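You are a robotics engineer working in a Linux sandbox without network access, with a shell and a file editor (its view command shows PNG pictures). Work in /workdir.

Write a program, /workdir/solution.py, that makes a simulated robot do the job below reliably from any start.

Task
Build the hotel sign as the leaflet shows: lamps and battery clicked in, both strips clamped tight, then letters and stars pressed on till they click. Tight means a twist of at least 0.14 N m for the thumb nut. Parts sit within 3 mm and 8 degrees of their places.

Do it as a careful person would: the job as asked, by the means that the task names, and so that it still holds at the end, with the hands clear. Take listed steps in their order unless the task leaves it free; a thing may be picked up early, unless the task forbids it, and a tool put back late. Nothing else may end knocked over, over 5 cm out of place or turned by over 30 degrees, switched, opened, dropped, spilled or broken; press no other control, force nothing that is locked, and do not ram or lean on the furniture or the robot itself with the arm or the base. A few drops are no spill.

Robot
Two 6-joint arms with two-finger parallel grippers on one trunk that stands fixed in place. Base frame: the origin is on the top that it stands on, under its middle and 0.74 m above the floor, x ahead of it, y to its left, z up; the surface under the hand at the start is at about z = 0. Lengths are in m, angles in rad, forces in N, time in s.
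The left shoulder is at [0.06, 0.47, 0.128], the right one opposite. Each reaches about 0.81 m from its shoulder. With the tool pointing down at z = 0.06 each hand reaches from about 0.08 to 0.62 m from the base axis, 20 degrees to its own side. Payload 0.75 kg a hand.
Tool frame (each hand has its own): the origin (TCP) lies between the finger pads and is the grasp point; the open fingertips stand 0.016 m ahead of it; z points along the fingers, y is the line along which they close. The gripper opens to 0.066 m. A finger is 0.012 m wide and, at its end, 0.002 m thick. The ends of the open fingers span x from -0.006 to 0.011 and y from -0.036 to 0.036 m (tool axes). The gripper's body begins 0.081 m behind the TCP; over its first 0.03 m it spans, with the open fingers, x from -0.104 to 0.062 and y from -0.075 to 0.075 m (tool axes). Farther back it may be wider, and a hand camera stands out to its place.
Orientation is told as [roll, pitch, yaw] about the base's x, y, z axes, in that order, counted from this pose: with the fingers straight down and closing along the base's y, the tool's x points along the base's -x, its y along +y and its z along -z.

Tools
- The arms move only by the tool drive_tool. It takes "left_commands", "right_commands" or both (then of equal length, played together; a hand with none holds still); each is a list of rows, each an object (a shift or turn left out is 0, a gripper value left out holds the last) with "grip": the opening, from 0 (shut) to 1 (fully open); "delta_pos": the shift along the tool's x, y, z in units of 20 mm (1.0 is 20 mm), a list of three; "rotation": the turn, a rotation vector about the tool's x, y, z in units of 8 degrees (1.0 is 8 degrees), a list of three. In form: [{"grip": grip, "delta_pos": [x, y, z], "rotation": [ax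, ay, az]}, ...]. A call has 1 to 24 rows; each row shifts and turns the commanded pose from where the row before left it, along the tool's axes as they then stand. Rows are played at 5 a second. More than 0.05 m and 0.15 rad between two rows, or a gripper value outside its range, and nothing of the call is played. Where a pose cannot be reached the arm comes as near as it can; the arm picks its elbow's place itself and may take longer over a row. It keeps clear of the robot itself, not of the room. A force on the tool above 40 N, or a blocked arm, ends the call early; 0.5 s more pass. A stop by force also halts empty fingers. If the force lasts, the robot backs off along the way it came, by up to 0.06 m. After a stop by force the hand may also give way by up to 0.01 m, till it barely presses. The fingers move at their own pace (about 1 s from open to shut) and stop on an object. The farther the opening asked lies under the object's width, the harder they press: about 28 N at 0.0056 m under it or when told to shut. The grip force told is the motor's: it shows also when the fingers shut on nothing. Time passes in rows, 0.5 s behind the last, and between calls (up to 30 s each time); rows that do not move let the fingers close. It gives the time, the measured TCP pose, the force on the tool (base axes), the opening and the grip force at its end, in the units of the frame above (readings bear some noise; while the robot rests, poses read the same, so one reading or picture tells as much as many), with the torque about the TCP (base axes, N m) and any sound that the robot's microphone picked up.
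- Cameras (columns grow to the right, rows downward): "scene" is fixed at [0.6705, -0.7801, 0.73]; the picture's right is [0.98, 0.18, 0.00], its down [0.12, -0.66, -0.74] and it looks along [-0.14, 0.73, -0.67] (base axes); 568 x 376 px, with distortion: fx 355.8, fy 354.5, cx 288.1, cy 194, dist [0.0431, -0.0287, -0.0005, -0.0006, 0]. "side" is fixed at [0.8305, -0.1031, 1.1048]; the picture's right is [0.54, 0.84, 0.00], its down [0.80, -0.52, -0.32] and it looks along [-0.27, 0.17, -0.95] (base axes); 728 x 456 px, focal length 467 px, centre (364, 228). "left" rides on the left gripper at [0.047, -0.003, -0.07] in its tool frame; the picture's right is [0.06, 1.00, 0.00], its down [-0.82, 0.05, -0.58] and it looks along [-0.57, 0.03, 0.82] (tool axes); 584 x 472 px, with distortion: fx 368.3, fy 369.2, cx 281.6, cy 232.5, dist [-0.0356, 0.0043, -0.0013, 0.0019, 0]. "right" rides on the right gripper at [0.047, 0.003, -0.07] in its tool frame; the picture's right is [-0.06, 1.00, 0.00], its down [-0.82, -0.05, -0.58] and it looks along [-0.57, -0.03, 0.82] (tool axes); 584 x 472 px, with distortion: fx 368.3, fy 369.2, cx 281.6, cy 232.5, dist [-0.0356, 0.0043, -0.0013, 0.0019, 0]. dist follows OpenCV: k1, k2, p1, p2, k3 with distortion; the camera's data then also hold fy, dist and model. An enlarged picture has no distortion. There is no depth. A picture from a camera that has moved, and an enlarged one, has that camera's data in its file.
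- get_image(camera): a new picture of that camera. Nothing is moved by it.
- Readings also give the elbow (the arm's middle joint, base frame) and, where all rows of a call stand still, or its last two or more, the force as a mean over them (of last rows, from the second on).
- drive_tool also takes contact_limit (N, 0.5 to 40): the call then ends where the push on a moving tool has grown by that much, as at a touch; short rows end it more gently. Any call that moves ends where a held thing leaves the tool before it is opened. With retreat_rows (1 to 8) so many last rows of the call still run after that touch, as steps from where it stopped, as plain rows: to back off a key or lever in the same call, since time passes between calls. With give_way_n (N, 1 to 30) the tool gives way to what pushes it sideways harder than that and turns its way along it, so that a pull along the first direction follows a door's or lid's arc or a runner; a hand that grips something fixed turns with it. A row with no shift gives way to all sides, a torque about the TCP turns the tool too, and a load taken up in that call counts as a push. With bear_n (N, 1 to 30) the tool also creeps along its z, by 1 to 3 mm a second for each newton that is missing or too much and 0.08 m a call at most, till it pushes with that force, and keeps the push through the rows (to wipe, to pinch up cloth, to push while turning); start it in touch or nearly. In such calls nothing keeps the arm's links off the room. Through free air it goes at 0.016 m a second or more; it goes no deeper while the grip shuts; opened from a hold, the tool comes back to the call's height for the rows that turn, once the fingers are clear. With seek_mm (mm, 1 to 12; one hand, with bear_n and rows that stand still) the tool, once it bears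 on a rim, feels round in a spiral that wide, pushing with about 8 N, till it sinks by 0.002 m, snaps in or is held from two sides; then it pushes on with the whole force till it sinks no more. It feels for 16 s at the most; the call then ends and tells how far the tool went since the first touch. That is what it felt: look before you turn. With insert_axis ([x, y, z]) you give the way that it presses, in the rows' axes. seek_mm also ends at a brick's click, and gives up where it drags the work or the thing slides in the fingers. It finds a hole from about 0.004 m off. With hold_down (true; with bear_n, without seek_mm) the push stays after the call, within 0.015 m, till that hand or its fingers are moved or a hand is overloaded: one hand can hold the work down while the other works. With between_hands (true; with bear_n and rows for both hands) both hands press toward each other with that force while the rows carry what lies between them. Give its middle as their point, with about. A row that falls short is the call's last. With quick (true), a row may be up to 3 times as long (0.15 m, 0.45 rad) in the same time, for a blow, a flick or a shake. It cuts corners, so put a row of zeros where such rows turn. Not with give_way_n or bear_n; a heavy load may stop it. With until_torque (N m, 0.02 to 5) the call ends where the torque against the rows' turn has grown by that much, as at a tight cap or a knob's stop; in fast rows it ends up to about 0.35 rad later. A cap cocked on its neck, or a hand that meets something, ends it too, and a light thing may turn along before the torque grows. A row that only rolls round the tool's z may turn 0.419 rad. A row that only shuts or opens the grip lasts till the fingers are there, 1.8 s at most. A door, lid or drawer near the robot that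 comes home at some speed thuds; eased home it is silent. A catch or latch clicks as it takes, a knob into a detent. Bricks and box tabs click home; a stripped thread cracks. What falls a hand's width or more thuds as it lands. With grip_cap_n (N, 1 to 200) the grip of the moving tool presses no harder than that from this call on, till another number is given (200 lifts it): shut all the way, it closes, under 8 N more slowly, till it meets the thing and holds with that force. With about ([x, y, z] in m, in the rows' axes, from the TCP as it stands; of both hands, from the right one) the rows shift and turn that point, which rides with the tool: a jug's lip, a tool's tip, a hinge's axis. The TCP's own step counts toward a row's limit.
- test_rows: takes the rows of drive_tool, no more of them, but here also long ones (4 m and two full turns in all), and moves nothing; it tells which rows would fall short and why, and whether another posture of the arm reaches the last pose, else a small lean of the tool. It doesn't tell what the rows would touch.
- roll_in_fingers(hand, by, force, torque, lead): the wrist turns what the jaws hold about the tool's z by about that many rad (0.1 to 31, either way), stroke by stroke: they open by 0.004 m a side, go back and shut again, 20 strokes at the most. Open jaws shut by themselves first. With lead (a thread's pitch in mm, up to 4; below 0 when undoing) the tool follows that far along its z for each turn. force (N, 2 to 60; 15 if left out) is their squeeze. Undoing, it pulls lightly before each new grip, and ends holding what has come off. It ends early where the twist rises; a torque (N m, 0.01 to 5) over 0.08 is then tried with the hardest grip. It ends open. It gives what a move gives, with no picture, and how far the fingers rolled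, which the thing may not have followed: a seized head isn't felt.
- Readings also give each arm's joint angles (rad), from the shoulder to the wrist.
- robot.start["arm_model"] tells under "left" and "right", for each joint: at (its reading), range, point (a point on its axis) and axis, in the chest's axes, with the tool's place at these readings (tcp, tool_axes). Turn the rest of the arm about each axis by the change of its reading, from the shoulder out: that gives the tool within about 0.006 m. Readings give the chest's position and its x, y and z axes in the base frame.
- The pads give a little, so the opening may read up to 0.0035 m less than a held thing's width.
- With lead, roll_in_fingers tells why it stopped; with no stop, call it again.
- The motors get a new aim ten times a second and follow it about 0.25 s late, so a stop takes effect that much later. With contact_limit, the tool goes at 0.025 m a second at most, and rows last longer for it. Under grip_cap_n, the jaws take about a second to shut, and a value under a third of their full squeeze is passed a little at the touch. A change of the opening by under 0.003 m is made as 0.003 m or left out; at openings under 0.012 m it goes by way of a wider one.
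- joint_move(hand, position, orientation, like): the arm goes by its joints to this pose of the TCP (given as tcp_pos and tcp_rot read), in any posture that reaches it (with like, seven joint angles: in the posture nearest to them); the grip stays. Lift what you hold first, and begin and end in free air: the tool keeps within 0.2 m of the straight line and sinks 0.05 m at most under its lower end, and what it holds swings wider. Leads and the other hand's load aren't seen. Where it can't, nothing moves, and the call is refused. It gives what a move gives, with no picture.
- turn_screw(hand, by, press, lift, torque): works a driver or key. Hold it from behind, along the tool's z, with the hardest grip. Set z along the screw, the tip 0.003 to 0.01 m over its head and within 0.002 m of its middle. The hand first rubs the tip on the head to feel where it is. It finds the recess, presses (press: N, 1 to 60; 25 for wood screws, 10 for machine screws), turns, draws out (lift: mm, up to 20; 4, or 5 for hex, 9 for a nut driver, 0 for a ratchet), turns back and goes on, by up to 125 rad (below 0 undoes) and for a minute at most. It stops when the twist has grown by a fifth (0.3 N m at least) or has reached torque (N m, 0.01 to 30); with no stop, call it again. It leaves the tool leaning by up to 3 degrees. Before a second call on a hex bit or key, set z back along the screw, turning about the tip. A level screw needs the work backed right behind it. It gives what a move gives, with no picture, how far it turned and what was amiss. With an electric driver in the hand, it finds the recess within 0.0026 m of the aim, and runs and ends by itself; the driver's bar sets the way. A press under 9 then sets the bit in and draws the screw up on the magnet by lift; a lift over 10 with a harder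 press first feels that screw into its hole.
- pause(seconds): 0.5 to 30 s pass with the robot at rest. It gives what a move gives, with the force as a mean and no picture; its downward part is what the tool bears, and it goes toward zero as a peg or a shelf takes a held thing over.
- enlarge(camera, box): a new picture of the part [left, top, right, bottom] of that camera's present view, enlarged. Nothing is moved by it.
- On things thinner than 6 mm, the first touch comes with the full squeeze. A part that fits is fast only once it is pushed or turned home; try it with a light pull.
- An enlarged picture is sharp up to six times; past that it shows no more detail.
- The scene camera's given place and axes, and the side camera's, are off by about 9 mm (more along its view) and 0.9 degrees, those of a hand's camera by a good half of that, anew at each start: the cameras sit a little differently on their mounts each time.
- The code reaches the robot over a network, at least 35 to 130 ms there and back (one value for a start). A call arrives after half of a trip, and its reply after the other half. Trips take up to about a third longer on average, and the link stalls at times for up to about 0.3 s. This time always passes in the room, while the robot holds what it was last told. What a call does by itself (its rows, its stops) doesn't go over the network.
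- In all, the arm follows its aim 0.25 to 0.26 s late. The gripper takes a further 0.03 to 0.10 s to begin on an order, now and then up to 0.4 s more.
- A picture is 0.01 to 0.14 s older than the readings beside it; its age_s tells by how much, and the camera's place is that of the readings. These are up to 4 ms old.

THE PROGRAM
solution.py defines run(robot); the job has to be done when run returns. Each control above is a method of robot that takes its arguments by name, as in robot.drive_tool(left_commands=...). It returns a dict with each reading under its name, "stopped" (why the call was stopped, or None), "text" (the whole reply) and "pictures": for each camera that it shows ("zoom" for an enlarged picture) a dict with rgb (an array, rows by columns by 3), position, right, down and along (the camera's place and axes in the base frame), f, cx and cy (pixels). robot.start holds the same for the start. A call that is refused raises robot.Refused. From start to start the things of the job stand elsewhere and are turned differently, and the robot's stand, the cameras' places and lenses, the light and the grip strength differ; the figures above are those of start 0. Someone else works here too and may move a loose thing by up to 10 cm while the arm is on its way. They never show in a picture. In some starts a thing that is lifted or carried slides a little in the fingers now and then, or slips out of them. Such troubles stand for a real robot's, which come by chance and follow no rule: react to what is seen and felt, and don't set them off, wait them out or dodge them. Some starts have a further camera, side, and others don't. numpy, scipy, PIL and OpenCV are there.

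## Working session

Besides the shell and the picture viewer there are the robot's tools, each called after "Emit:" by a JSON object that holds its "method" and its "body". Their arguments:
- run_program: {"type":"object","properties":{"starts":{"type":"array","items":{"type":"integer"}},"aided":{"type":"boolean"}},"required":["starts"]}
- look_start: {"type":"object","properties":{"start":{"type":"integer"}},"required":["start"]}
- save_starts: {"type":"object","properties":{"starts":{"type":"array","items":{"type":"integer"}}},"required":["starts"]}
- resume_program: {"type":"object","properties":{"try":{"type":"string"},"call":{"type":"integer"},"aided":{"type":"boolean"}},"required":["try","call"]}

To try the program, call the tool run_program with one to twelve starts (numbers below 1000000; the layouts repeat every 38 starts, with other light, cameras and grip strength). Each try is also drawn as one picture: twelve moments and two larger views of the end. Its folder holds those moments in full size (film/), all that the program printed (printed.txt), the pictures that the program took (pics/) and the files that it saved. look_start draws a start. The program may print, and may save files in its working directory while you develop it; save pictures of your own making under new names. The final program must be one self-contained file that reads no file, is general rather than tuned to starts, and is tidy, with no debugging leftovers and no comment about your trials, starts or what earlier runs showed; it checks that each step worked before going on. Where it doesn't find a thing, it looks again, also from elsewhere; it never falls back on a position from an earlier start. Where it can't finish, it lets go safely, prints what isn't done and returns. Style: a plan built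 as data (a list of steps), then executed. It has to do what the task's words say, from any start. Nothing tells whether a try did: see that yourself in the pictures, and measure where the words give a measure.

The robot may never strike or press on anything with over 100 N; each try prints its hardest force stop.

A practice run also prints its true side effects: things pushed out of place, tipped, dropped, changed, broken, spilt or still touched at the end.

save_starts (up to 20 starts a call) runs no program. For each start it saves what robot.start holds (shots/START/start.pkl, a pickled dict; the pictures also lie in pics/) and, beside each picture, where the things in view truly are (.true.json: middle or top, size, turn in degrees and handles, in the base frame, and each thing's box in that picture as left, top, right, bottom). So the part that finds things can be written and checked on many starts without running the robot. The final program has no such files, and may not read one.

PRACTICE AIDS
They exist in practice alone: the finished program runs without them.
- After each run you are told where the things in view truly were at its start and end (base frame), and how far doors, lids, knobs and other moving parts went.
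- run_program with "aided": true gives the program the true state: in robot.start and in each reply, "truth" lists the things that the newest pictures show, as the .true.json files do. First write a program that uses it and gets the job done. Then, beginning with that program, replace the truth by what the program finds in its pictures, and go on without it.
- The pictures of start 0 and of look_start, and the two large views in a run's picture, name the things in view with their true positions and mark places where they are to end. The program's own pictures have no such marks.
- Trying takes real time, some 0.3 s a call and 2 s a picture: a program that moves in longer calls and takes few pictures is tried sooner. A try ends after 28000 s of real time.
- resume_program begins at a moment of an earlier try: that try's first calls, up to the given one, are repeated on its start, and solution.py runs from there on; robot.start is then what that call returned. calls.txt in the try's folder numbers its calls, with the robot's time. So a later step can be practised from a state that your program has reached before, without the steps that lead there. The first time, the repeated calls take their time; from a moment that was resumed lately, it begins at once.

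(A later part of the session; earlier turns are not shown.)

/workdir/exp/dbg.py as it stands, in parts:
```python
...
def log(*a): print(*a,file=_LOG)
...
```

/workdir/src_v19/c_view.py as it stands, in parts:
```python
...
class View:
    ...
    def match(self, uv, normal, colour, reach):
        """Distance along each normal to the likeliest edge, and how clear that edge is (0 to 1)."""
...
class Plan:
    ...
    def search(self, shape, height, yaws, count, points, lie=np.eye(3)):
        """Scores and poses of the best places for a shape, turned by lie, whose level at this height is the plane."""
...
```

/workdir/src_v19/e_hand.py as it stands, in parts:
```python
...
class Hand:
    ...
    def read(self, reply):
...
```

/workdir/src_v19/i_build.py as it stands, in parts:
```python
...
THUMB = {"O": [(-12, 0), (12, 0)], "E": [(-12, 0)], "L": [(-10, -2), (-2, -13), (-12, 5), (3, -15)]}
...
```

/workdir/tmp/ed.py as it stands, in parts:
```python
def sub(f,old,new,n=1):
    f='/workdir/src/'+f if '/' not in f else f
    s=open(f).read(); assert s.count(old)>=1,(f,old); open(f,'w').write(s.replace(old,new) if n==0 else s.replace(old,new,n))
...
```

```bash
cd /workdir; cat > tmp/thumbs.py <<'E'
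import glob,re
from collections import Counter
C=Counter()
for d in sorted(glob.glob('runs/03[1-9]_start*')+glob.glob('runs/04*_start*')):
    try: L=open(d+'/log.txt').read().split('\n')
    except: continue
    kind=None; n=0; inb=False; peak=0; hs=[]; lean=None
    def end(res):
        global n,peak,hs
        if n: print(d[5:],kind,'attempts',n,res,'peak',peak,'lean',lean,hs[:2]); C[n,res]+=1
        n=0; peak=0; hs=[]
    for l in L:
        m=re.match(r'STEP \d+ (?:press on the|click in a|click in the) (\w+)',l)
        if l.startswith('STEP'): end('nosnap'); kind=m and m[1]; continue
        if not kind: continue
        m=re.search(r"'SEAT', 'lean', (-?\d+)",l)
        if m: lean=m[1]
        if 'laid rel' in l: hs.append(re.search(r'\[([^\]]*)\]',l)[1].split()[2])
        if ' bear ' in l and float(re.search(r' w (\S+)',l)[1])<2:
            if not inb: n+=1
            inb=True; peak=max(peak,float(re.search(r'F \[([^\]]*)\]',l)[1].split()[2]))
            m=re.search(r'limit at (\d+)',l)
            if m: peak=max(peak,float(m[1]))
            if 'snap' in l: end('snap'); kind=None
        else: inb=False
        if 'TROUBLE' in l: end('trouble')
print(sorted(C.items()))
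E
python3 tmp/thumbs.py
```

```text
031_start59 star attempts 1 snap peak 6.8 lean 43 ['3.3', '4.7']
032_start67 L attempts 2 snap peak 37.3 lean 25 ['1.8', '1.3']
035_start44 O attempts 1 snap peak 26.0 lean 32 ['0.3', '0.2']
035_start44 star attempts 1 snap peak 12.0 lean 21 ['3.8', '2.7']
035_start46 L attempts 2 snap peak 44.0 lean 33 ['1.7', '1.7']
037_start49 star attempts 1 snap peak 24.5 lean 15 ['2.6', '1.9']
038_start64 L attempts 1 snap peak 22.0 lean 21 ['0.7', '0.1']
038_start64 star attempts 1 snap peak 10.3 lean 30 ['4.3', '4.6']
038_start71 star attempts 1 snap peak 24.0 lean 30 ['1.8', '3.1']
039_start82 star attempts 1 snap peak 15.4 lean 23 ['4.1', '1.6']
041_start106 star attempts 1 snap peak 25.6 lean 16 ['3.2', '2.8']
042_start110 E attempts 4 trouble peak 51.0 lean 33 ['1.5', '1.6']
042_start110 star attempts 1 snap peak 9.8 lean 21 ['3.9', '3.2']
042_start110 star attempts 1 snap peak 7.1 lean 22 ['4.1', '2.9']
[((1, 'snap'), 11), ((2, 'snap'), 2), ((4, 'trouble'), 1)]
```

```bash
cd /workdir; ls; ls src; wc -l src/*; grep -n "THUMB" -r src
```

```text
__pycache__
ba.py
ba2.py
ba3.py
ba4.py
dev.py
err1.py
exp
final_v18.py
lay.py
lay2.py
mk.sh
mont.py
pics
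rect.py
runs
shots
sl.sh
solution.py
src
src_old
src_v10
src_v11
src_v12
src_v13
src_v14
src_v15
src_v16
src_v17
src_v18
src_v19
src_v2
src_v3
src_v4
src_v5
src_v6
src_v7
src_v8
src_v9
start0
tmp
a_math.py
b_shape.py
c_view.py
d_models.py
e_hand.py
f_world.py
g_scout.py
h_plan.py
i_build.py
j_run.py
   124 src/a_math.py
   126 src/b_shape.py
   243 src/c_view.py
   171 src/d_models.py
   320 src/e_hand.py
   338 src/f_world.py
   220 src/g_scout.py
   453 src/h_plan.py
   509 src/i_build.py
    61 src/j_run.py
  2565 total
src/i_build.py:9:THUMB = {"O": [(-12, 0), (12, 0)], "E": [(-12, 0)], "L": [(-10, -2), (-2, -13), (-12, 5), (3, -15)]}
src/i_build.py:342:        for spot, most in zip(THUMB.get(kind, [(0, 0)]) * 4, (42, 48, 54, 60)):
```

```bash
cd /workdir; cat src/i_build.py
```

```text
# ---------------------------------------------------------------- handling the parts

# How far above its seat a part first meets its pegs, how far it is lowered from there, and below
# which height it is surely on them (mm).
ENTRY = {"lamp": (6.4, 4, 3.7), "battery": (6.4, 4, 3.7), "letter strip": (13, 7, 8), "star strip": (13, 7, 8),
         "bar": (20, 7, 6), "nut": (10.3, 8, 7.2), "star": (6.7, 4, 4.3), **dict.fromkeys(OUTLINES, (7, 4, 4.3))}
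THUMB = {"O": [(-12, 0), (12, 0)], "E": [(-12, 0)], "L": [(-10, -2), (-2, -13), (-12, 5), (3, -15)]}
FEELING = np.vstack([np.zeros((3, 2)), ring(0, 0, 1.2, 6)[[0, 3, 1, 4, 2, 5]], np.zeros(2)]) * MM
SCRUB = stack(np.linspace(-0.02, 0.02, 48), 0.024 * np.sin(np.arange(1, 49) * TURN / 6)).reshape(4, 12, 2)
PAD = frame(p=UP * 3.5 * MM - TIP)
STILL = spread((0.5, 0.3, 0.5), (0.5, 1, 0.5))
SLID = spread((3, 1.2, 3), (2, 7, 2.5))
NEAR = spread((1.5, 1.5, 1.5), (0.5, 0.5, 0.6))
SPINDLE = TIP - (0.5 * MM, 0, 0)
SNUG, TIGHT = 0.17, 0.27


class Builder(Planner):
    """The skills. Each checks its result and raises Trouble if that isn't as it should be."""

    def __init__(self, robot):
        super().__init__(robot)
        self.scene, self.trying, self.deeper = np.zeros(3), [], Counter()

    # seeing from near by

    def see_thing(self, hand, thing):
        before = thing.pose
        if not self.world.verify([hand.look()], thing):
            raise Trouble(f"the {thing.kind} isn't where it was")
        return offset(before, thing.pose)

    def see_stance(self, thing):
        """From above, a thing on its side looks alike whichever side that is; so look at its face."""
        hand, face, world = self.nearer(thing.middle), thing.pose[:3, 2], self.world
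        x, y, _ = face * np.sign(face @ (thing.middle - hand.shoulder))
        for view in self.peek(hand, thing.middle, 0.17, 45 * DEG, math.atan2(y, x)):
            fit = view.track(SHAPES[thing.kind], thing.pose, spread(3, 2))
            ways = rz(math.atan2(face[0], -face[1]) + np.array([[0], [math.pi]])) @ stances_of(thing.kind)
            for R in ways.reshape(-1, 3, 3) if abs(face[2]) < 0.5 and thing.kind in SOCKETS else ():
                other = view.track(SHAPES[thing.kind], world.stood(thing, R), spread(5, 3))
                fit = other if other.support > fit.support + 0.05 else fit
            thing.pose = world.facing(view, thing.kind, fit)

    def see_load(self, hand, doubt=STILL):
        """Find how the part lies in the fingers; gives the picture with that part blanked out."""
        self.check_load(hand)
        view, load = hand.look(), hand.load
        fit = view.track(load.shape, hand.pose @ hand.hold, carry(doubt, PAD @ hand.hold))
        if fit.support < max(0.55, hand.support - 0.1):
            slid = view.track(load.shape, hand.pose @ hand.hold, carry(doubt + 2 * SLID, PAD @ hand.hold), 5)
            fit = slid if slid.support > fit.support + 0.08 else fit
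        if fit.support < 0.4:
            raise Trouble(f"the {load.kind} can't be made out in the fingers")
        hand.hold, hand.support, load.pose = inv(hand.pose) @ fit.pose, fit.support, fit.pose
        view.hide(load.hull(view))
        return view

    def see_seat(self, hand, view, kind, seat, anew=False):
        """The frame of a seat, from the case and, for what goes on a strip, from that strip."""
        case = self.see_case(hand, view, NEAR * (4 if anew else 1), anew=anew)
        if case is None:
            raise Trouble("the case can't be made out")
        base = "star strip" if kind == "star" else "letter strip" if kind in OUTLINES else None
        if base:
            for other, place in self.world.built:
                if place[2, 3] > (RIM + 2) * MM:
                    view.hide(Thing(other, case @ place).hull(view))
            place = dict(self.world.built)[base]
            fit = view.fit(SHAPES[base], case @ place, spread((0.7, 0.7, 0.3), (0.1, 0.1, 0.2)), (4, 3, 2))
            case = fit.pose @ flat(0, -np.sign(place[1, 3]) * ROW * MM, -RIM * MM)
        return case @ seat

    def sight(self, hand, seat, anew=False):
        target = self.see_seat(hand, self.see_load(hand), hand.load.kind, seat, anew)
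        hand.load.pose = hand.pose @ hand.hold
        return target

    # taking and putting down

    def come_down(self, hand, T, opening):
        hand.glide(T, grip=opening, step=0.015)
        for _ in range(3):
            miss = apply(T, TIP) - hand.tip
            if hand.q[2] < STRETCHED:
                miss[2] = min(miss[2], 0)
            if hand.reply["stopped"] or norm(miss[:2]) < 1.3 * MM and abs(miss[2]) < 2 * MM:
                break
            hand.inch(hand.tip, miss)
        if hand.reply["stopped"] or hand.tip[2] > apply(T, TIP)[2] + 5 * MM:
            raise Trouble("the fingers met something on their way down")

    def pick(self, thing, seat):
        """Take a thing in the way that suits its seat best, and give the hand that has it."""
        self.scene, sure = thing.middle, False
        for k in range(6):
            if tilt_of(thing.pose) > TOPPLED and not sure:
                sure = True
                self.see_stance(thing)
            hand, T, opening = self.route(thing, seat)
            if not hand:
                if k:
                    raise OutOfReach(f"no way is seen to bring the {thing.kind} to its place")
                if not self.confirm(thing):
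                    raise Trouble(f"the {thing.kind} isn't where it seemed to be")
                continue
            grip, self.trying = inv(thing.pose) @ T, [T]
            self.travel(hand, hovering(T, thing.middle))
            hand.spread()
            change = self.see_thing(hand, thing)
            if norm(change[:3]) < 8 * MM and norm(change[3:]) < (6 + 3 * k) * DEG:
                hand.glide(above(thing.pose @ grip, 0.028))
                T, before = thing.pose @ grip, thing.middle
                change = self.see_thing(hand, thing)
                if norm(change[:2]) < 3.5 * MM and norm(change[3:]) < 30 * DEG:
                    break
        else:
            raise Trouble(f"the {thing.kind} doesn't lie as it seemed to")
        T = thing.pose @ grip if norm(change[3:]) < 5 * DEG else shifted(T, thing.middle - before)
        if opening < hand.width - 0.01:
            hand.grip(opening)
        self.come_down(hand, above(T, -self.deeper[thing.kind]), opening)
        hand.load, hand.hold, hand.support, thing.origin = thing, inv(hand.pose) @ thing.pose, 0.0, thing.pose
        hand.grip(0)
        hand.held = max(hand.width, 8 * MM, min(g[4] for g in GRIPS[thing.kind]) * MM / 2)
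        self.check_load(hand)
        self.rise(hand, 0.11 if thing.kind in STRIPS else CLEAR)
        askew = not np.isfinite(firmness(thing.kind, grip[None])[0])
        self.see_load(hand, SLID + askew * spread(1, (8, 4, 15)))
        shallow = (apply(thing.origin @ inv(hand.hold), TIP) - apply(T, TIP))[2]
        self.deeper[thing.kind] = np.clip(self.deeper[thing.kind] + 0.7 * (shallow - 0.7 * MM), 0, 3.5 * MM)
        self.trying = []
        return hand

    def let_go(self, hand):
        """Open the fingers as far as there is room for, and draw the hand back."""
        thing, hand.load = hand.load, None
        openings = np.minimum(hand.width + np.array([16, 12, 8, 5]) * MM, OPEN)
        over, _ = self.world.relief(thing).gaps(hand, np.tile(above(hand.pose, 2 * MM), (4, 1, 1)), openings)
        hand.grip(openings[np.argmax(np.r_[over[1][:3] >= 0, True])])
        if thing:
            thing.pose = hand.pose @ hand.hold
        self.rise(hand)

    def put(self, hand, pose):
        thing, T = hand.load, pose @ inv(hand.hold)
        self.travel(hand, above(T, CLEAR))
        self.scene = pose[:3, 3]
        if self.on_case(pose[:3, 3]):
            view, place = hand.look(), inv(self.case.pose) @ T
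            view.hide(Thing(thing.kind, hand.pose @ hand.hold).hull(view))
            case = self.see_case(hand, view, NEAR * 4)
            T = T if case is None else case @ place
        hand.glide(above(T, 0.03), above(T, 0.012))
        miss = apply(above(T, 0.012), TIP) - hand.tip
        if norm(miss[:2]) > 1.5 * MM:
            hand.inch(hand.tip, miss)
        hand.glide(above(T, -MM), step=0.004)
        self.let_go(hand)
        self.world.drop(thing)

    def fetch(self, kind, seat):
        """Get a part of this kind into a hand that can set it in; gives that hand and the seat as
        turned to suit it. On the way the part may be put down and taken anew."""
        if not self.world.of(kind):
            self.hunt(kind, self.home(kind), 41, True)
        if not self.world.of(kind):
            raise Trouble(f"no {kind} is to be found")
        thing = min(self.world.of(kind), key=lambda t: (
            not self.on_case(t.middle), t.misses, min(ease.grip(t.middle) for ease in self.ease.values())))
        thing.misses += 1
        for _ in range(7 if tilt_of(thing.pose) > TOPPLED else 4):
            hand = self.pick(thing, self.case.pose @ seat)
            _, _, pose, turn = self.onward(hand, thing, inv(hand.hold)[None], np.array([hand.width]), np.zeros(1),
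                                           self.case.pose @ seat, 1.0)
            if turn is not None:
                return hand, seat @ turn
            if pose is None:
                raise Trouble(f"the {kind} lies badly in the fingers")
            self.failed.append(thing.origin @ inv(hand.hold))
            self.put(hand, pose)
        raise OutOfReach(f"the {kind} doesn't get into a hand that reaches its place")

    # setting in

    def heights(self, thing, target):
        """How far the lowest and the highest corner of a part's underside are over its seat."""
        x, y = every(*np.array([thing.shape.low, thing.shape.high]).T * 0.7)
        z = apply(inv(target) @ thing.pose, stack(x, y, 0.0))[:, 2]
        return z.min(), z.max()

    def clearance(self, thing, target):
        return self.heights(thing, target)[0] - ENTRY[thing.kind][0] * MM

    def aim(self, hand, seat, target, aside):
        """Bring the part to where it comes down square on its pegs as the shoulder sinks; gives the
        seat's frame as seen then."""
        thing = hand.load
        for _ in range(6):
            middle, free = thing.pose[:3, 3], self.clearance(thing, target)
            arc, wanted = hand.levers(middle)[:3, 1], free if 1.5 * MM < free < 9 * MM else 5 * MM
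            miss = np.r_[(apply(target, np.r_[aside, 0]) - middle + wanted * arc / arc[2])[:2], wanted - free]
            turn = -yaw_of(inv(target) @ thing.pose) * (thing.kind != "nut")
            if norm(miss) + abs(turn) * norm(thing.shape.high) * 0.7 < 0.65 * MM:
                break
            hand.inch(middle, miss, turn)
            target = self.sight(hand, seat)
        return target

    def enter(self, hand, seat):
        """Thread the held part onto its pegs, pressing if it is one that clicks."""
        thing, bias, hand.heard = hand.load, np.zeros(2), ""
        top, depth, down = np.array(ENTRY[thing.kind]) * MM
        self.travel(hand, above(self.case.pose @ seat @ inv(hand.hold), CLEAR))
        self.scene = apply(self.case.pose, seat[:3, 3])
        target = self.sight(hand, seat, anew=True)
        for attempt, feeling in enumerate(FEELING):
            askew = tilt_of(inv(target) @ thing.pose) > 3 * DEG or np.ptp(self.heights(thing, target)) > 4 * MM
            for height in (top + 0.02, top + 0.007) if askew or not attempt else ():
                T = above(target @ inv(hand.hold), height)
                if not np.isfinite(hand.strain(T)):
                    raise Trouble(f"the place of the {thing.kind} is no longer within reach")
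                hand.glide(T, step=0.015)
                target = self.sight(hand, seat)
            if not np.isfinite(firmness(thing.kind, inv(hand.hold)[None], 3)[0]):
                raise Trouble(f"the {thing.kind} has slid in the fingers")
            aside = bias + feeling
            target = self.aim(hand, seat, target, aside)
            hand.sink(thing.pose[:3, 3], self.heights(thing, target)[1] - top + depth)
            target = self.sight(hand, seat)
            stands = self.heights(thing, target)[1]
            if stands > top - 2 * MM and (thing.kind == "nut" or thing.kind == "bar" and attempt):
                self.scrub(hand, target)
                target = self.sight(hand, seat)
                if thing.kind == "nut" and self.heights(thing, target)[1] < stands - 3 * MM:
                    return
            if thing.kind not in LAID:
                square = norm((inv(target) @ thing.pose)[:2, 3] - aside) < 1.6 * MM
                most = min(26 + 3 * attempt, 37) if thing.kind in ("lamp", "battery") else 26
                self.press_held(hand, target, most if square else 13)
                if "snap" in hand.heard:
                    return
            elif np.mean(self.heights(thing, target)) < top - 2.5 * MM:
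                height = max(down - 6 * MM, sticking_out(inv(hand.hold)[None])[0] - MM)
                hand.glide(above(target @ inv(hand.hold), height), step=0.005)
            target = self.sight(hand, seat)
            enough = down + min(attempt, 3) * 0.9 * MM * (thing.kind in STRIPS)
            if thing.kind in STRIPS and enough <= self.heights(thing, target)[1] < top - 0.5 * MM:
                self.press(hand, TIP, (13,))
                target = self.sight(hand, seat)
            if self.heights(thing, target)[1] < enough:
                return
            bias = self.misjudged(hand, target) * (thing.kind not in STRIPS)
            hand.sink(thing.pose[:3, 3], self.clearance(thing, target) - 5 * MM)
            target = self.sight(hand, seat)
        raise Trouble(f"the {thing.kind} doesn't go on")

    def scrub(self, hand, target):
        """Rub a part that stands on top of its peg to and fro over it, lane by lane, till it drops on."""
        middle = hand.load.pose[:3, 3]
        wrist = hand.q[3:5] + np.linalg.solve(hand.levers(middle)[:2, 3:5], (target[:3, 3] - middle)[:2])
        for lanes in SCRUB:
            if hand.rub(wrist + lanes)["stopped"] or (hand.pose @ hand.hold)[2, 3] < middle[2] - 2 * MM:
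                break
        hand.sink(middle, 4 * MM)

    def misjudged(self, hand, target):
        """A part that stands level on top of its pegs is at a known height. If it is seen at another, its
        distance from the camera is misjudged, and so it is seen this far beside its true place."""
        seen = inv(target) @ hand.load.pose
        ray = seen[:3, 3] - (inv(target) @ hand.pose @ hand.mount)[:3, 3]
        error = np.clip(seen[2, 3] - ENTRY[hand.load.kind][0] * MM, -1.5 * MM, 3 * MM)
        return error * ray[:2] / ray[2] * (tilt_of(seen) < 4 * DEG)

    def press(self, hand, point, forces, stuck=lambda force: False):
        """Push a point of the tool down, harder and harder till the click, and keep the tool from tipping."""
        upright, extra, firmer = hand.pose[:3, :3], np.zeros(3), np.zeros(3)
        for force in forces:
            if "snap" in hand.heard or hand.reply["stopped"] or stuck(force):
                break
            tipped = rlog(upright @ hand.pose[:3, :3].T)
            firmer += 0.5 * tipped
            hand.bear(apply(hand.pose, point), UP * force + extra, tipped + firmer)
            extra += 0.6 * (UP * force - hand.force)
        hand.bear(apply(hand.pose, point), UP * 4, rlog(upright @ hand.pose[:3, :3].T) * ("snap" not in hand.heard))

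    def press_held(self, hand, target, most):
        """Press the held part down, with more than this force only if it has begun to go onto its pegs."""
        def stuck(force):
            hand.load.pose = hand.pose @ hand.hold
            return force > most and self.heights(hand.load, target)[1] > ENTRY[hand.load.kind][2] * MM

        self.press(hand, TIP, (13, 20, 26, 32, 37), stuck)

    def thumb(self, hand, thing, seat, spot, most):
        """Press on the top of a part that is on its pegs, with the lower edge of the shut fingertips."""
        target = self.see_laid(hand, thing, seat, 5.5 * MM)
        R, spot = (target @ inv(hand.hold))[:3, :3], np.r_[np.array(spot) * MM, thing.shape.top]
        edge = TIP + (np.clip(-R[2, 0] / (6 * DEG), -1, 1) * 5 * MM, 0, 0)
        hand.glide(frame(R, apply(thing.pose, spot) + UP * 0.02 - R @ edge), grip=32 * MM)
        self.see_laid(hand, thing, seat, 5.5 * MM)
        hand.grip(0)
        hand.glide(frame(R, apply(thing.pose, spot) + UP * 5 * MM - R @ edge), step=0.008)
        for _ in range(4):
            point = apply(hand.pose, edge)
            miss = apply(thing.pose, spot) + UP * 2 * MM - point
            if norm(miss * (1, 1, 0.5)) < 1.2 * MM:
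                break
            hand.inch(point, miss)
        self.press(hand, edge, (13, 22, 30, most))
        self.rise(hand)

    def keep(self, thing, seat):
        self.world.things.remove(thing)
        self.expected[thing.kind] -= 1
        self.world.build(self.world.built + [(thing.kind, seat)])

    # the steps

    def see_laid(self, hand, thing, seat, most):
        """Check that a part that was let go lies at most this high over its seat; gives the seat's frame."""
        if hand.width < 30 * MM or thing.kind in LAID:
            hand.spread()
        view, loose = hand.look(), spread((1, 1, 3), (1, 1, 0.5))
        fit = view.track(thing.shape, self.case.pose @ above(seat, max(most - 4 * MM, 0)), NEAR + loose)
        thing.pose = fit.pose
        view.hide(thing.hull(view))
        camera, target = view.camera, self.see_seat(hand, view, thing.kind, seat)
        thing.pose = view.camera @ inv(camera) @ fit.pose
        aside = norm((inv(target) @ thing.pose)[:2, 3])
        if fit.support < 0.5 or aside > 2.5 * MM or self.heights(thing, target)[1] > most:
            raise Trouble(f"the {thing.kind} hasn't come down on its seat")
        return target

    def click(self, kind, seat):
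        hand, seat = self.fetch(kind, seat)
        thing = hand.load
        self.enter(hand, seat)
        self.let_go(hand)
        for spot, most in zip(THUMB.get(kind, [(0, 0)]) * 4, (42, 48, 54, 60)):
            if "snap" not in hand.heard:
                self.thumb(hand, thing, seat, spot, most)
        if "snap" not in hand.heard:
            self.see_laid(hand, thing, seat, 1.3 * MM)
            print(f"The {kind} is down on its seat, but no click was heard.")
        self.keep(thing, seat)

    def lay(self, kind, seat):
        hand, seat = self.fetch(kind, seat)
        thing = hand.load
        self.enter(hand, seat)
        self.let_go(hand)
        off = inv(self.see_laid(hand, thing, seat, (8 if kind == "nut" else 4.5) * MM)) @ thing.pose
        self.keep(thing, seat @ (flat(0, 0, off[2, 3]) if kind == "nut" else level(off, 0)))

    def see_nut(self, hand, seat):
        """Where the fingertips should be to turn the nut, and how high the nut stands over its seat."""
        view, (_, last) = hand.look(), self.world.built[-1]
        nut = Thing("nut", self.case.pose @ last)
        nut.pose = view.track(nut.shape, nut.pose, NEAR + spread((0.5, 0.5, 1.5), 0)).pose
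        view.hide(nut.hull(view))
        camera, target = view.camera, self.see_seat(hand, view, "nut", seat)
        height = (inv(target) @ view.camera @ inv(camera) @ nut.pose)[2, 3]
        self.world.build(self.world.built[:-1] + [("nut", above(seat, max(height, 0)))])
        return target[:3, 3] + UP * NUT_GRIP, height

    def tighten(self, kind, seat):
        relief = self.world.relief()
        hand = min(self.hands, key=lambda h: self.spindle(h, self.case.pose @ seat, relief)[1])
        q, cost = self.spindle(hand, self.case.pose @ seat, relief)
        if not np.isfinite(cost):
            raise OutOfReach("no hand can turn the nut where it is")
        self.scene = apply(self.case.pose, seat[:3, 3])
        (first, last), upright = q[[0, -1], 5] - hand.error[5], hand.fk(q[0])
        self.travel(hand, above(upright, 0.06))
        hand.spread()
        self.see_seat(hand, hand.look(), "case", np.eye(4), anew=True)
        for height in (0.025, 0.002):
            goal, R = self.see_nut(hand, seat)[0], upright[:3, :3]
            hand.glide(frame(R, goal + UP * height - R @ SPINDLE), grip=32 * MM, step=0.015)
        for _ in range(math.ceil(70 / (last - first))):
            for _ in range(3):
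                goal, height = self.see_nut(hand, seat)
                point = apply(hand.pose, SPINDLE)
                if norm((goal - point) * (1, 1, 0.55)) < 1.4 * MM:
                    break
                hand.inch(point, goal - point)
            hand.grip(0)
            torque = self.twist(hand, last)
            hand.grip(32 * MM)
            if torque > TIGHT:
                self.rise(hand)
                if height > 2.5 * MM:
                    raise Trouble("the nut is stiff but not down")
                print(f"The thumb nut is tight; the wrist read a twist of {torque:.2f} N m.")
                return self.world.build(self.world.built[:-1] + [(kind, seat)])
            for _ in range(3):
                if hand.tip[2] < goal[2] - 3.5 * MM:
                    hand.inch(hand.tip, UP * (goal[2] - hand.tip[2]))
            hand.roll(first, SPINDLE)
        raise Trouble("the nut doesn't come tight")

    def check_nut(self, hand):
        if abs(hand.width - 21 * MM) > 3 * MM:
            raise Trouble("the fingers have no hold of the nut")

    def twist(self, hand, last):
        """Turn the nut till the wrist is at its end or it is tight; gives the twist that was reached."""
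        self.check_nut(hand)
        hand.roll(last, SPINDLE, until_torque=SNUG)
        for _ in range(20):
            self.check_nut(hand)
            if hand.torque > TIGHT or hand.q[5] > last - 0.1:
                break
            hand.roll(hand.q[5] + 0.2, SPINDLE)
        torque = hand.torque
        if torque > 0.1:
            hand.roll(hand.q[5], SPINDLE)
        return torque

    def bring(self, jobs, *later, shunned=()):
        """Drag the case to where the hands reach the places of these parts with ease."""
        for k in range(8):
            drag = self.case_drag(jobs, list(later), shunned, 0.5 + 0.5 * k)
            if not drag:
                return
            self.drag(*drag)

    def drag(self, hand, hold, width, path):
        start, opening = self.case.pose, min(width + 12 * MM, OPEN)
        self.scene = start[:3, 3]
        self.travel(hand, above(start @ hold, CLEAR))
        hand.spread()
        case = self.see_seat(hand, hand.look(), "case", np.eye(4), anew=True)
        if apart(start, case) > 0.015:
            return
        hand.glide(above(case @ hold, 0.028), grip=opening)
        self.come_down(hand, self.see_seat(hand, hand.look(), "case", np.eye(4)) @ hold, opening)
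        hold = inv(self.case.pose) @ hand.pose
        hand.grip(0)
        behind = np.zeros(3)
        for part in np.array_split(path, math.ceil(len(path) / 5)) + [path[-1:]]:
            if abs(hand.width - width) > 5 * MM or hand.reply["stopped"] or apart(self.case.pose, path[-1]) < 4 * MM:
                break
            hand.glide(*shifted(part @ hold, behind + UP * 1.5 * MM), step=0.016)
            behind += (apply(part[-1] @ hold, TIP) - hand.tip) * (1, 1, 0)
            self.case.pose = level(hand.pose @ inv(hold), 0)
            self.see_case(hand, hand.look(), spread((2, 2, 1), (0.3, 0.3, 4)), 100, anew=False)
            if apart(self.case.pose, part[-1]) > 0.025:
                break
        hand.grip(min(hand.width + 12 * MM, OPEN))
        self.rise(hand)
        self.look_at_case(hand)

    def look_at_case(self, first):
        for hand in sorted(self.hands, key=lambda h: h is not first):
            for slant in (25, 40, 10):
                for view in self.peek(hand, self.case.pose[:3, 3], 0.25, slant * DEG):
                    if self.see_case(hand, view, spread((5, 5, 1), (0.3, 0.3, 5)), 20) is not None:
                        return
                    self.find_all([view], True)
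        raise Trouble("the case can't be made out")

    def clear(self):
        for hand in self.hands:
            self.park(hand)

    # after trouble

    def set_aside(self, hand):
        """Put down what a hand holds: on a free spot, where it came from, or else right below the hand."""
        thing = hand.load
        hand.grip(0)
        if hand.width > 3 * MM:
            hand.held = hand.width
            self.rise(hand)
            relief = self.world.relief(thing)
            _, _, pose, _ = self.onward(hand, thing, inv(hand.hold)[None], np.array([hand.width]), np.zeros(1), None)
            for pose in [pose] * (pose is not None) + [thing.origin]:
                free = (relief.height(apply(pose, thing.shape.point), 1) < pose[2, 3] + 5 * MM).all()
                if free and np.isfinite(relief.cost(hand, above(pose, 3 * MM) @ inv(hand.hold), hand.width)):
                    return self.put(hand, pose)
            P = np.vstack([apply(hand.pose @ hand.hold, thing.shape.point), hand.tip])
            hand.glide(shifted(hand.pose, -UP * (P[:, 2] - relief.height(P, 1)).min()), step=0.008)
        self.scene = hand.tip
        self.let_go(hand)
        self.world.things.remove(thing)

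    def recover(self):
        """Empty the hands and look again at the case and at the place where things went wrong."""
        self.failed, self.trying, self.checked = self.failed + self.trying, [], False
        for hand in self.hands:
            if hand.load:
                self.set_aside(hand)
            elif hand.tip[2] < CLEAR - 0.01:
                self.let_go(hand)
        if not self.ease:
            return
        self.look_at_case(self.nearer(self.case.middle))
        self.checked = True
        for distance, slant in ((0.27, 27), (0.22, 5), (0.22, 40)):
            self.seek(self.scene * (1, 1, 0), distance, slant * DEG, True)
            if not any(n > 0 for kind, n in self.missing().items() if kind not in FURNITURE):
                return
        for kind in self.expected:
            if kind not in FURNITURE:
                self.hunt(kind, self.scene, 6, True)
```

```bash
cd /workdir; python3 - <<'E'
import sys
sys.path.insert(0,'tmp')
from ed import sub
sub('src/i_build.py','zip(THUMB.get(kind, [(0, 0)]) * 4, (42, 48, 54, 60))','zip(THUMB.get(kind, [(0, 0)]) * 3, (42, 48, 48))')
sub('src/i_build.py','[(-10, -2), (-2, -13), (-12, 5), (3, -15)]','[(-10, -2), (-2, -13), (-12, 5)]')
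E
cat src/[a-m]_*.py > solution.py; python3 -m py_compile solution.py; awk 'length>120' solution.py | wc -l; python3 -m pyflakes solution.py 2>&1 | head; sed -n 1,260p solution.py
```

```text
0
python3.13: No module named pyflakes
"""Builds the hotel sign.

Every thing is known as a set of edges, which are fitted to the pictures of the hand cameras. As the joints are
soft and read a little off, a part is set in by looking at it and at its seat in the same picture. The plan, at the
end of this file, is a list of steps; a step that meets trouble is tried again after a fresh look round.
"""
import math
from collections import Counter, namedtuple
from functools import partial

import numpy as np
import cv2
from scipy import ndimage
from scipy.linalg import block_diag
from scipy.spatial.transform import Rotation

cv2.setNumThreads(1)

MM = 0.001
DEG = math.pi / 180
TURN = 2 * math.pi
UP = np.array([0.0, 0.0, 1.0])
DOWN = np.diag([-1.0, 1.0, -1.0])


# ---------------------------------------------------------------- frames

def about(axis, angle):
    R, i, j = np.zeros(np.shape(angle) + (3, 3)), (axis + 1) % 3, (axis + 2) % 3
    c, s = np.cos(angle), np.sin(angle)
    R[..., axis, axis], R[..., i, i], R[..., j, j], R[..., j, i], R[..., i, j] = 1, c, c, s, -s
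    return R


rx, ry, rz = (partial(about, axis) for axis in range(3))


def rexp(v):
    return cv2.Rodrigues(np.array(v, float))[0]


def rlog(R):
    return Rotation.from_matrix(R).as_rotvec()


def stack(*parts):
    return np.stack(np.broadcast_arrays(*parts), -1)


def every(*values):
    """All combinations of these values, as one flat array for each."""
    return [a.ravel() for a in np.meshgrid(*values, indexing="ij")]


def frame(R=np.eye(3), p=(0, 0, 0)):
    T = np.zeros(np.broadcast_shapes(R.shape[:-2], np.shape(p)[:-1]) + (4, 4))
    T[..., :3, :3], T[..., :3, 3], T[..., 3, 3] = R, p, 1
    return T


def flat(x, y, z=0.0, yaw=0.0):
    return frame(rz(yaw), stack(x, y, z))


def inv(T):
    R = np.swapaxes(T[..., :3, :3], -1, -2)
    return frame(R, -(R @ T[..., :3, 3:])[..., 0])


def apply(T, P):
    if T.ndim == 2:
        return np.asarray(P, float) @ T[:3, :3].T + T[:3, 3]
    return np.asarray(P, float) @ np.swapaxes(T[..., :3, :3], -1, -2) + T[..., None, :3, 3]


def shifted(T, d):
    return frame(T[..., :3, :3], T[..., :3, 3] + d)


def nudge(d):
    return frame(rexp(d[3:]), d[:3])


def offset(A, B):
    """Shift and turn that lead from frame A to frame B, in A's axes."""
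    D = inv(A) @ B
    return np.r_[D[:3, 3], rlog(D[:3, :3])]


def norm(v):
    return float(np.linalg.norm(v))


def unit(v):
    return v / np.maximum(np.linalg.norm(v, axis=-1, keepdims=True), 1e-12)


def wrap(a, period=TURN):
    return (a + period / 2) % period - period / 2


def yaw_of(T):
    return math.atan2(T[1, 0] - T[0, 1], T[0, 0] + T[1, 1])


def tilt_of(T):
    return math.acos(np.clip(T[2, 2], -1, 1))


def spread(shift, turn):
    """Covariance of a pose from its shifts in mm and its turns in degrees."""
    return np.diag(np.r_[np.ones(3) * shift * MM, np.ones(3) * turn * DEG] ** 2)


def skew(v):
    return np.array([[0, -v[2], v[1]], [v[2], 0, -v[0]], [-v[1], v[0], 0]])


def carry(cov, T):
    """Covariance of a frame that is fixed at T in the frame whose covariance is cov."""
    Rt = T[:3, :3].T
    J = np.block([[Rt, -Rt @ skew(T[:3, 3])], [np.zeros((3, 3)), Rt]])
    return J @ cov @ J.T


# ---------------------------------------------------------------- shapes

# How the colour changes from outside an edge to inside it; ANY takes every change.
ANY = (0, 0, 0)
DARK = (-0.45, -0.45, -0.45)
LIGHT = (0.45, 0.45, 0.45)
RED = (0.8, -0.9, 0)
PINK = (0.6, -1.2, -0.6)
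WHITE = (-0.15, 0.2, 0.9)
YELLOW = (0.5, 0.4, -1.1)
ORANGE = (0.4, -0.3, -0.8)
BLUE = (-0.8, -0.2, 0.8)


def box(x0, x1, y0, y1, radius=0.0):
    corners = np.array([(x1, y0), (x1, y1), (x0, y1), (x0, y0)], float)
    if not radius:
        return corners
    inward = np.array([(-1, 1), (-1, -1), (1, -1), (1, 1)]) * radius
    angles = [np.linspace(k - 1, k, 4) * math.pi / 2 for k in range(4)]
    return np.vstack([c + i + radius * np.c_[np.cos(a), np.sin(a)]
                      for c, i, a in zip(corners, inward, angles)])


def ring(x, y, radius, n=12, inner=None, phase=math.pi / 2):
    a = phase + np.arange(n) * 2 * math.pi / n
    r = np.where(np.arange(n) % 2, inner or radius, radius)
    return np.c_[x + r * np.cos(a), y + r * np.sin(a)]


def disc(radius):
    return cv2.getStructuringElement(cv2.MORPH_ELLIPSE, (2 * radius + 1,) * 2)


class Shape:
    """The edges of a thing made of upright prisms and flat prints. It is drawn in mm,
    with outlines running counter-clockwise and holes clockwise."""

    CELL = 0.5 * MM

    def __init__(self, step=1.5, bevel=0.0):
        self.step, self.bevel, self.rows, self.solids = step, bevel, [], []

    def edge(self, a, b, face, other, colour, crease=0.0, printed=False, weight=1.0, step=None):
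        a, b = np.array([a, b], float) - self.bevel * np.add(face, other)
        length = norm(b - a)
        n = max(1, round(length / (step or self.step)))
        for t in (np.arange(n) + 0.5) / n:
            self.rows.append(np.r_[(a + t * (b - a)) * MM, (b - a) / length, face, other, colour,
                                   crease, printed, weight, 0])

    @staticmethod
    def sides(outline):
        for a, b in zip(outline, np.roll(outline, -1, 0)):
            yield a, b, unit(np.array([b[1] - a[1], a[0] - b[0], 0.0]))

    def mark(self, outline, z, colour, weight=1.0, step=None):
        for a, b, out in self.sides(np.array(outline, float)):
            self.edge((*a, z), (*b, z), UP, out, colour, printed=True, weight=weight, step=step)
        return self

    def prism(self, outline, z0, z1, colour, crease=0.5, foot=1.0, weight=1.0, step=None):
        outline = np.array(outline, float)
        sides = list(self.sides(outline))
        for (a, b, out), (_, _, nxt) in zip(sides, sides[1:] + sides[:1]):
            self.edge((*a, z1), (*b, z1), UP, out, colour, crease, weight=weight, step=step)
            if foot:
                self.edge((*a, z0), (*b, z0), -UP, out, colour, crease, weight=weight * foot, step=step)
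            if np.cross(out, nxt)[2] > 0:
                sharp = 0.6 * crease * (out @ nxt < 0.5)
                self.edge((*b, z0), (*b, z1), out, nxt, colour, sharp, weight=weight, step=step)
        return self.solid(outline, z0 if self.is_hole(outline) else z1)

    @staticmethod
    def is_hole(outline):
        return cv2.contourArea(outline.astype(np.float32), oriented=True) < 0

    def solid(self, outline, z):
        self.solids.append((np.array(outline, float) * MM, z * MM))
        return self

    def add(self, other, T, group):
        """Add another shape at T. What is in group -1 or 1 has some play, together with the rest of that group."""
        R = T[:3, :3]
        for r in other.rows:
            self.rows.append(np.r_[apply(T, r[:3]), (r[3:12].reshape(3, 3) @ R.T).ravel(), r[12:17], r[17] / 2, group])
        self.solids += [(o @ R[:2, :2].T + T[:2, 3], z + T[2, 3]) for o, z in other.solids]
        return self

    def done(self):
        r = np.array(self.rows)
        self.point, self.along, self.face, self.other, self.colour = np.split(r[:, :15], 5, 1)
        self.crease, self.printed, self.weight, self.group = r[:, 15], r[:, 16] > 0, r[:, 17], r[:, 18]
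        corners = np.vstack([o for o, _ in self.solids])
        self.low, self.high = corners.min(0), corners.max(0)
        self.top = max(z for _, z in self.solids)
        self.corner = self.low - 2 * self.CELL
        size = np.ceil((self.high - self.corner) / self.CELL).astype(int) + 3
        self.height = np.full(size[::-1], -1.0, np.float32)
        for outline, z in self.solids:
            cells = np.round((outline - self.corner) / self.CELL * 16).astype(np.int32)
            filled = cv2.fillPoly(self.height.copy(), [cells], float(z), shift=4)
            self.height = filled if self.is_hole(outline) else np.maximum(self.height, filled)
        self.height = cv2.erode(self.height, np.ones((3, 3)))
        return self

    def height_at(self, P):
        ij = np.round((P[..., :2] - self.corner) / self.CELL).astype(int)
        ij = np.clip(ij, 0, np.array(self.height.shape[::-1]) - 1)
        return self.height[ij[..., 1], ij[..., 0]]

    def seen_from(self, eye):
        """Indices, expected colour changes and weights of the edge points that an eye sees."""
        ray = unit(eye - self.point)
        a, b = (ray * self.face).sum(1), (ray * self.other).sum(1)
        outline = ((a > 0) != (b > 0)) | self.printed
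        weight = self.weight * np.where(outline, 1.0, self.crease * (a > 0.03) * (b > 0.03))
        weight[self.printed & (a < 0.1)] = 0
        index = np.flatnonzero(weight > 0)
        ray, start = ray[index], self.point[index] + 0.2 * MM * (self.face + self.other)[index]
        length = np.abs(self.top * (ray[:, 2] > 0) - start[:, 2]) / np.maximum(np.abs(ray[:, 2]), 0.2)
        path = start[:, None] + ray[:, None] * (length[:, None] * np.linspace(0.03, 1, 24) ** 1.3)[..., None]
        index = index[((self.height_at(path) < path[..., 2] + 0.3 * MM) | (path[..., 2] < 0.3 * MM)).all(1)]
        return index, self.colour[index] * outline[index, None], weight[index]


# ---------------------------------------------------------------- pictures

PLAY = np.diag([0.4 * MM, 0.4 * MM, 0.16 * DEG]) ** 2


class Fit:
    """A pose found in a picture, its covariance, the share of the thing's edges that were in
    view, and the share of these that were found (support). Evidence also grows with their number.
    Weakest is the support in the worst direction: it is low where only a pair of long lines agrees."""
```

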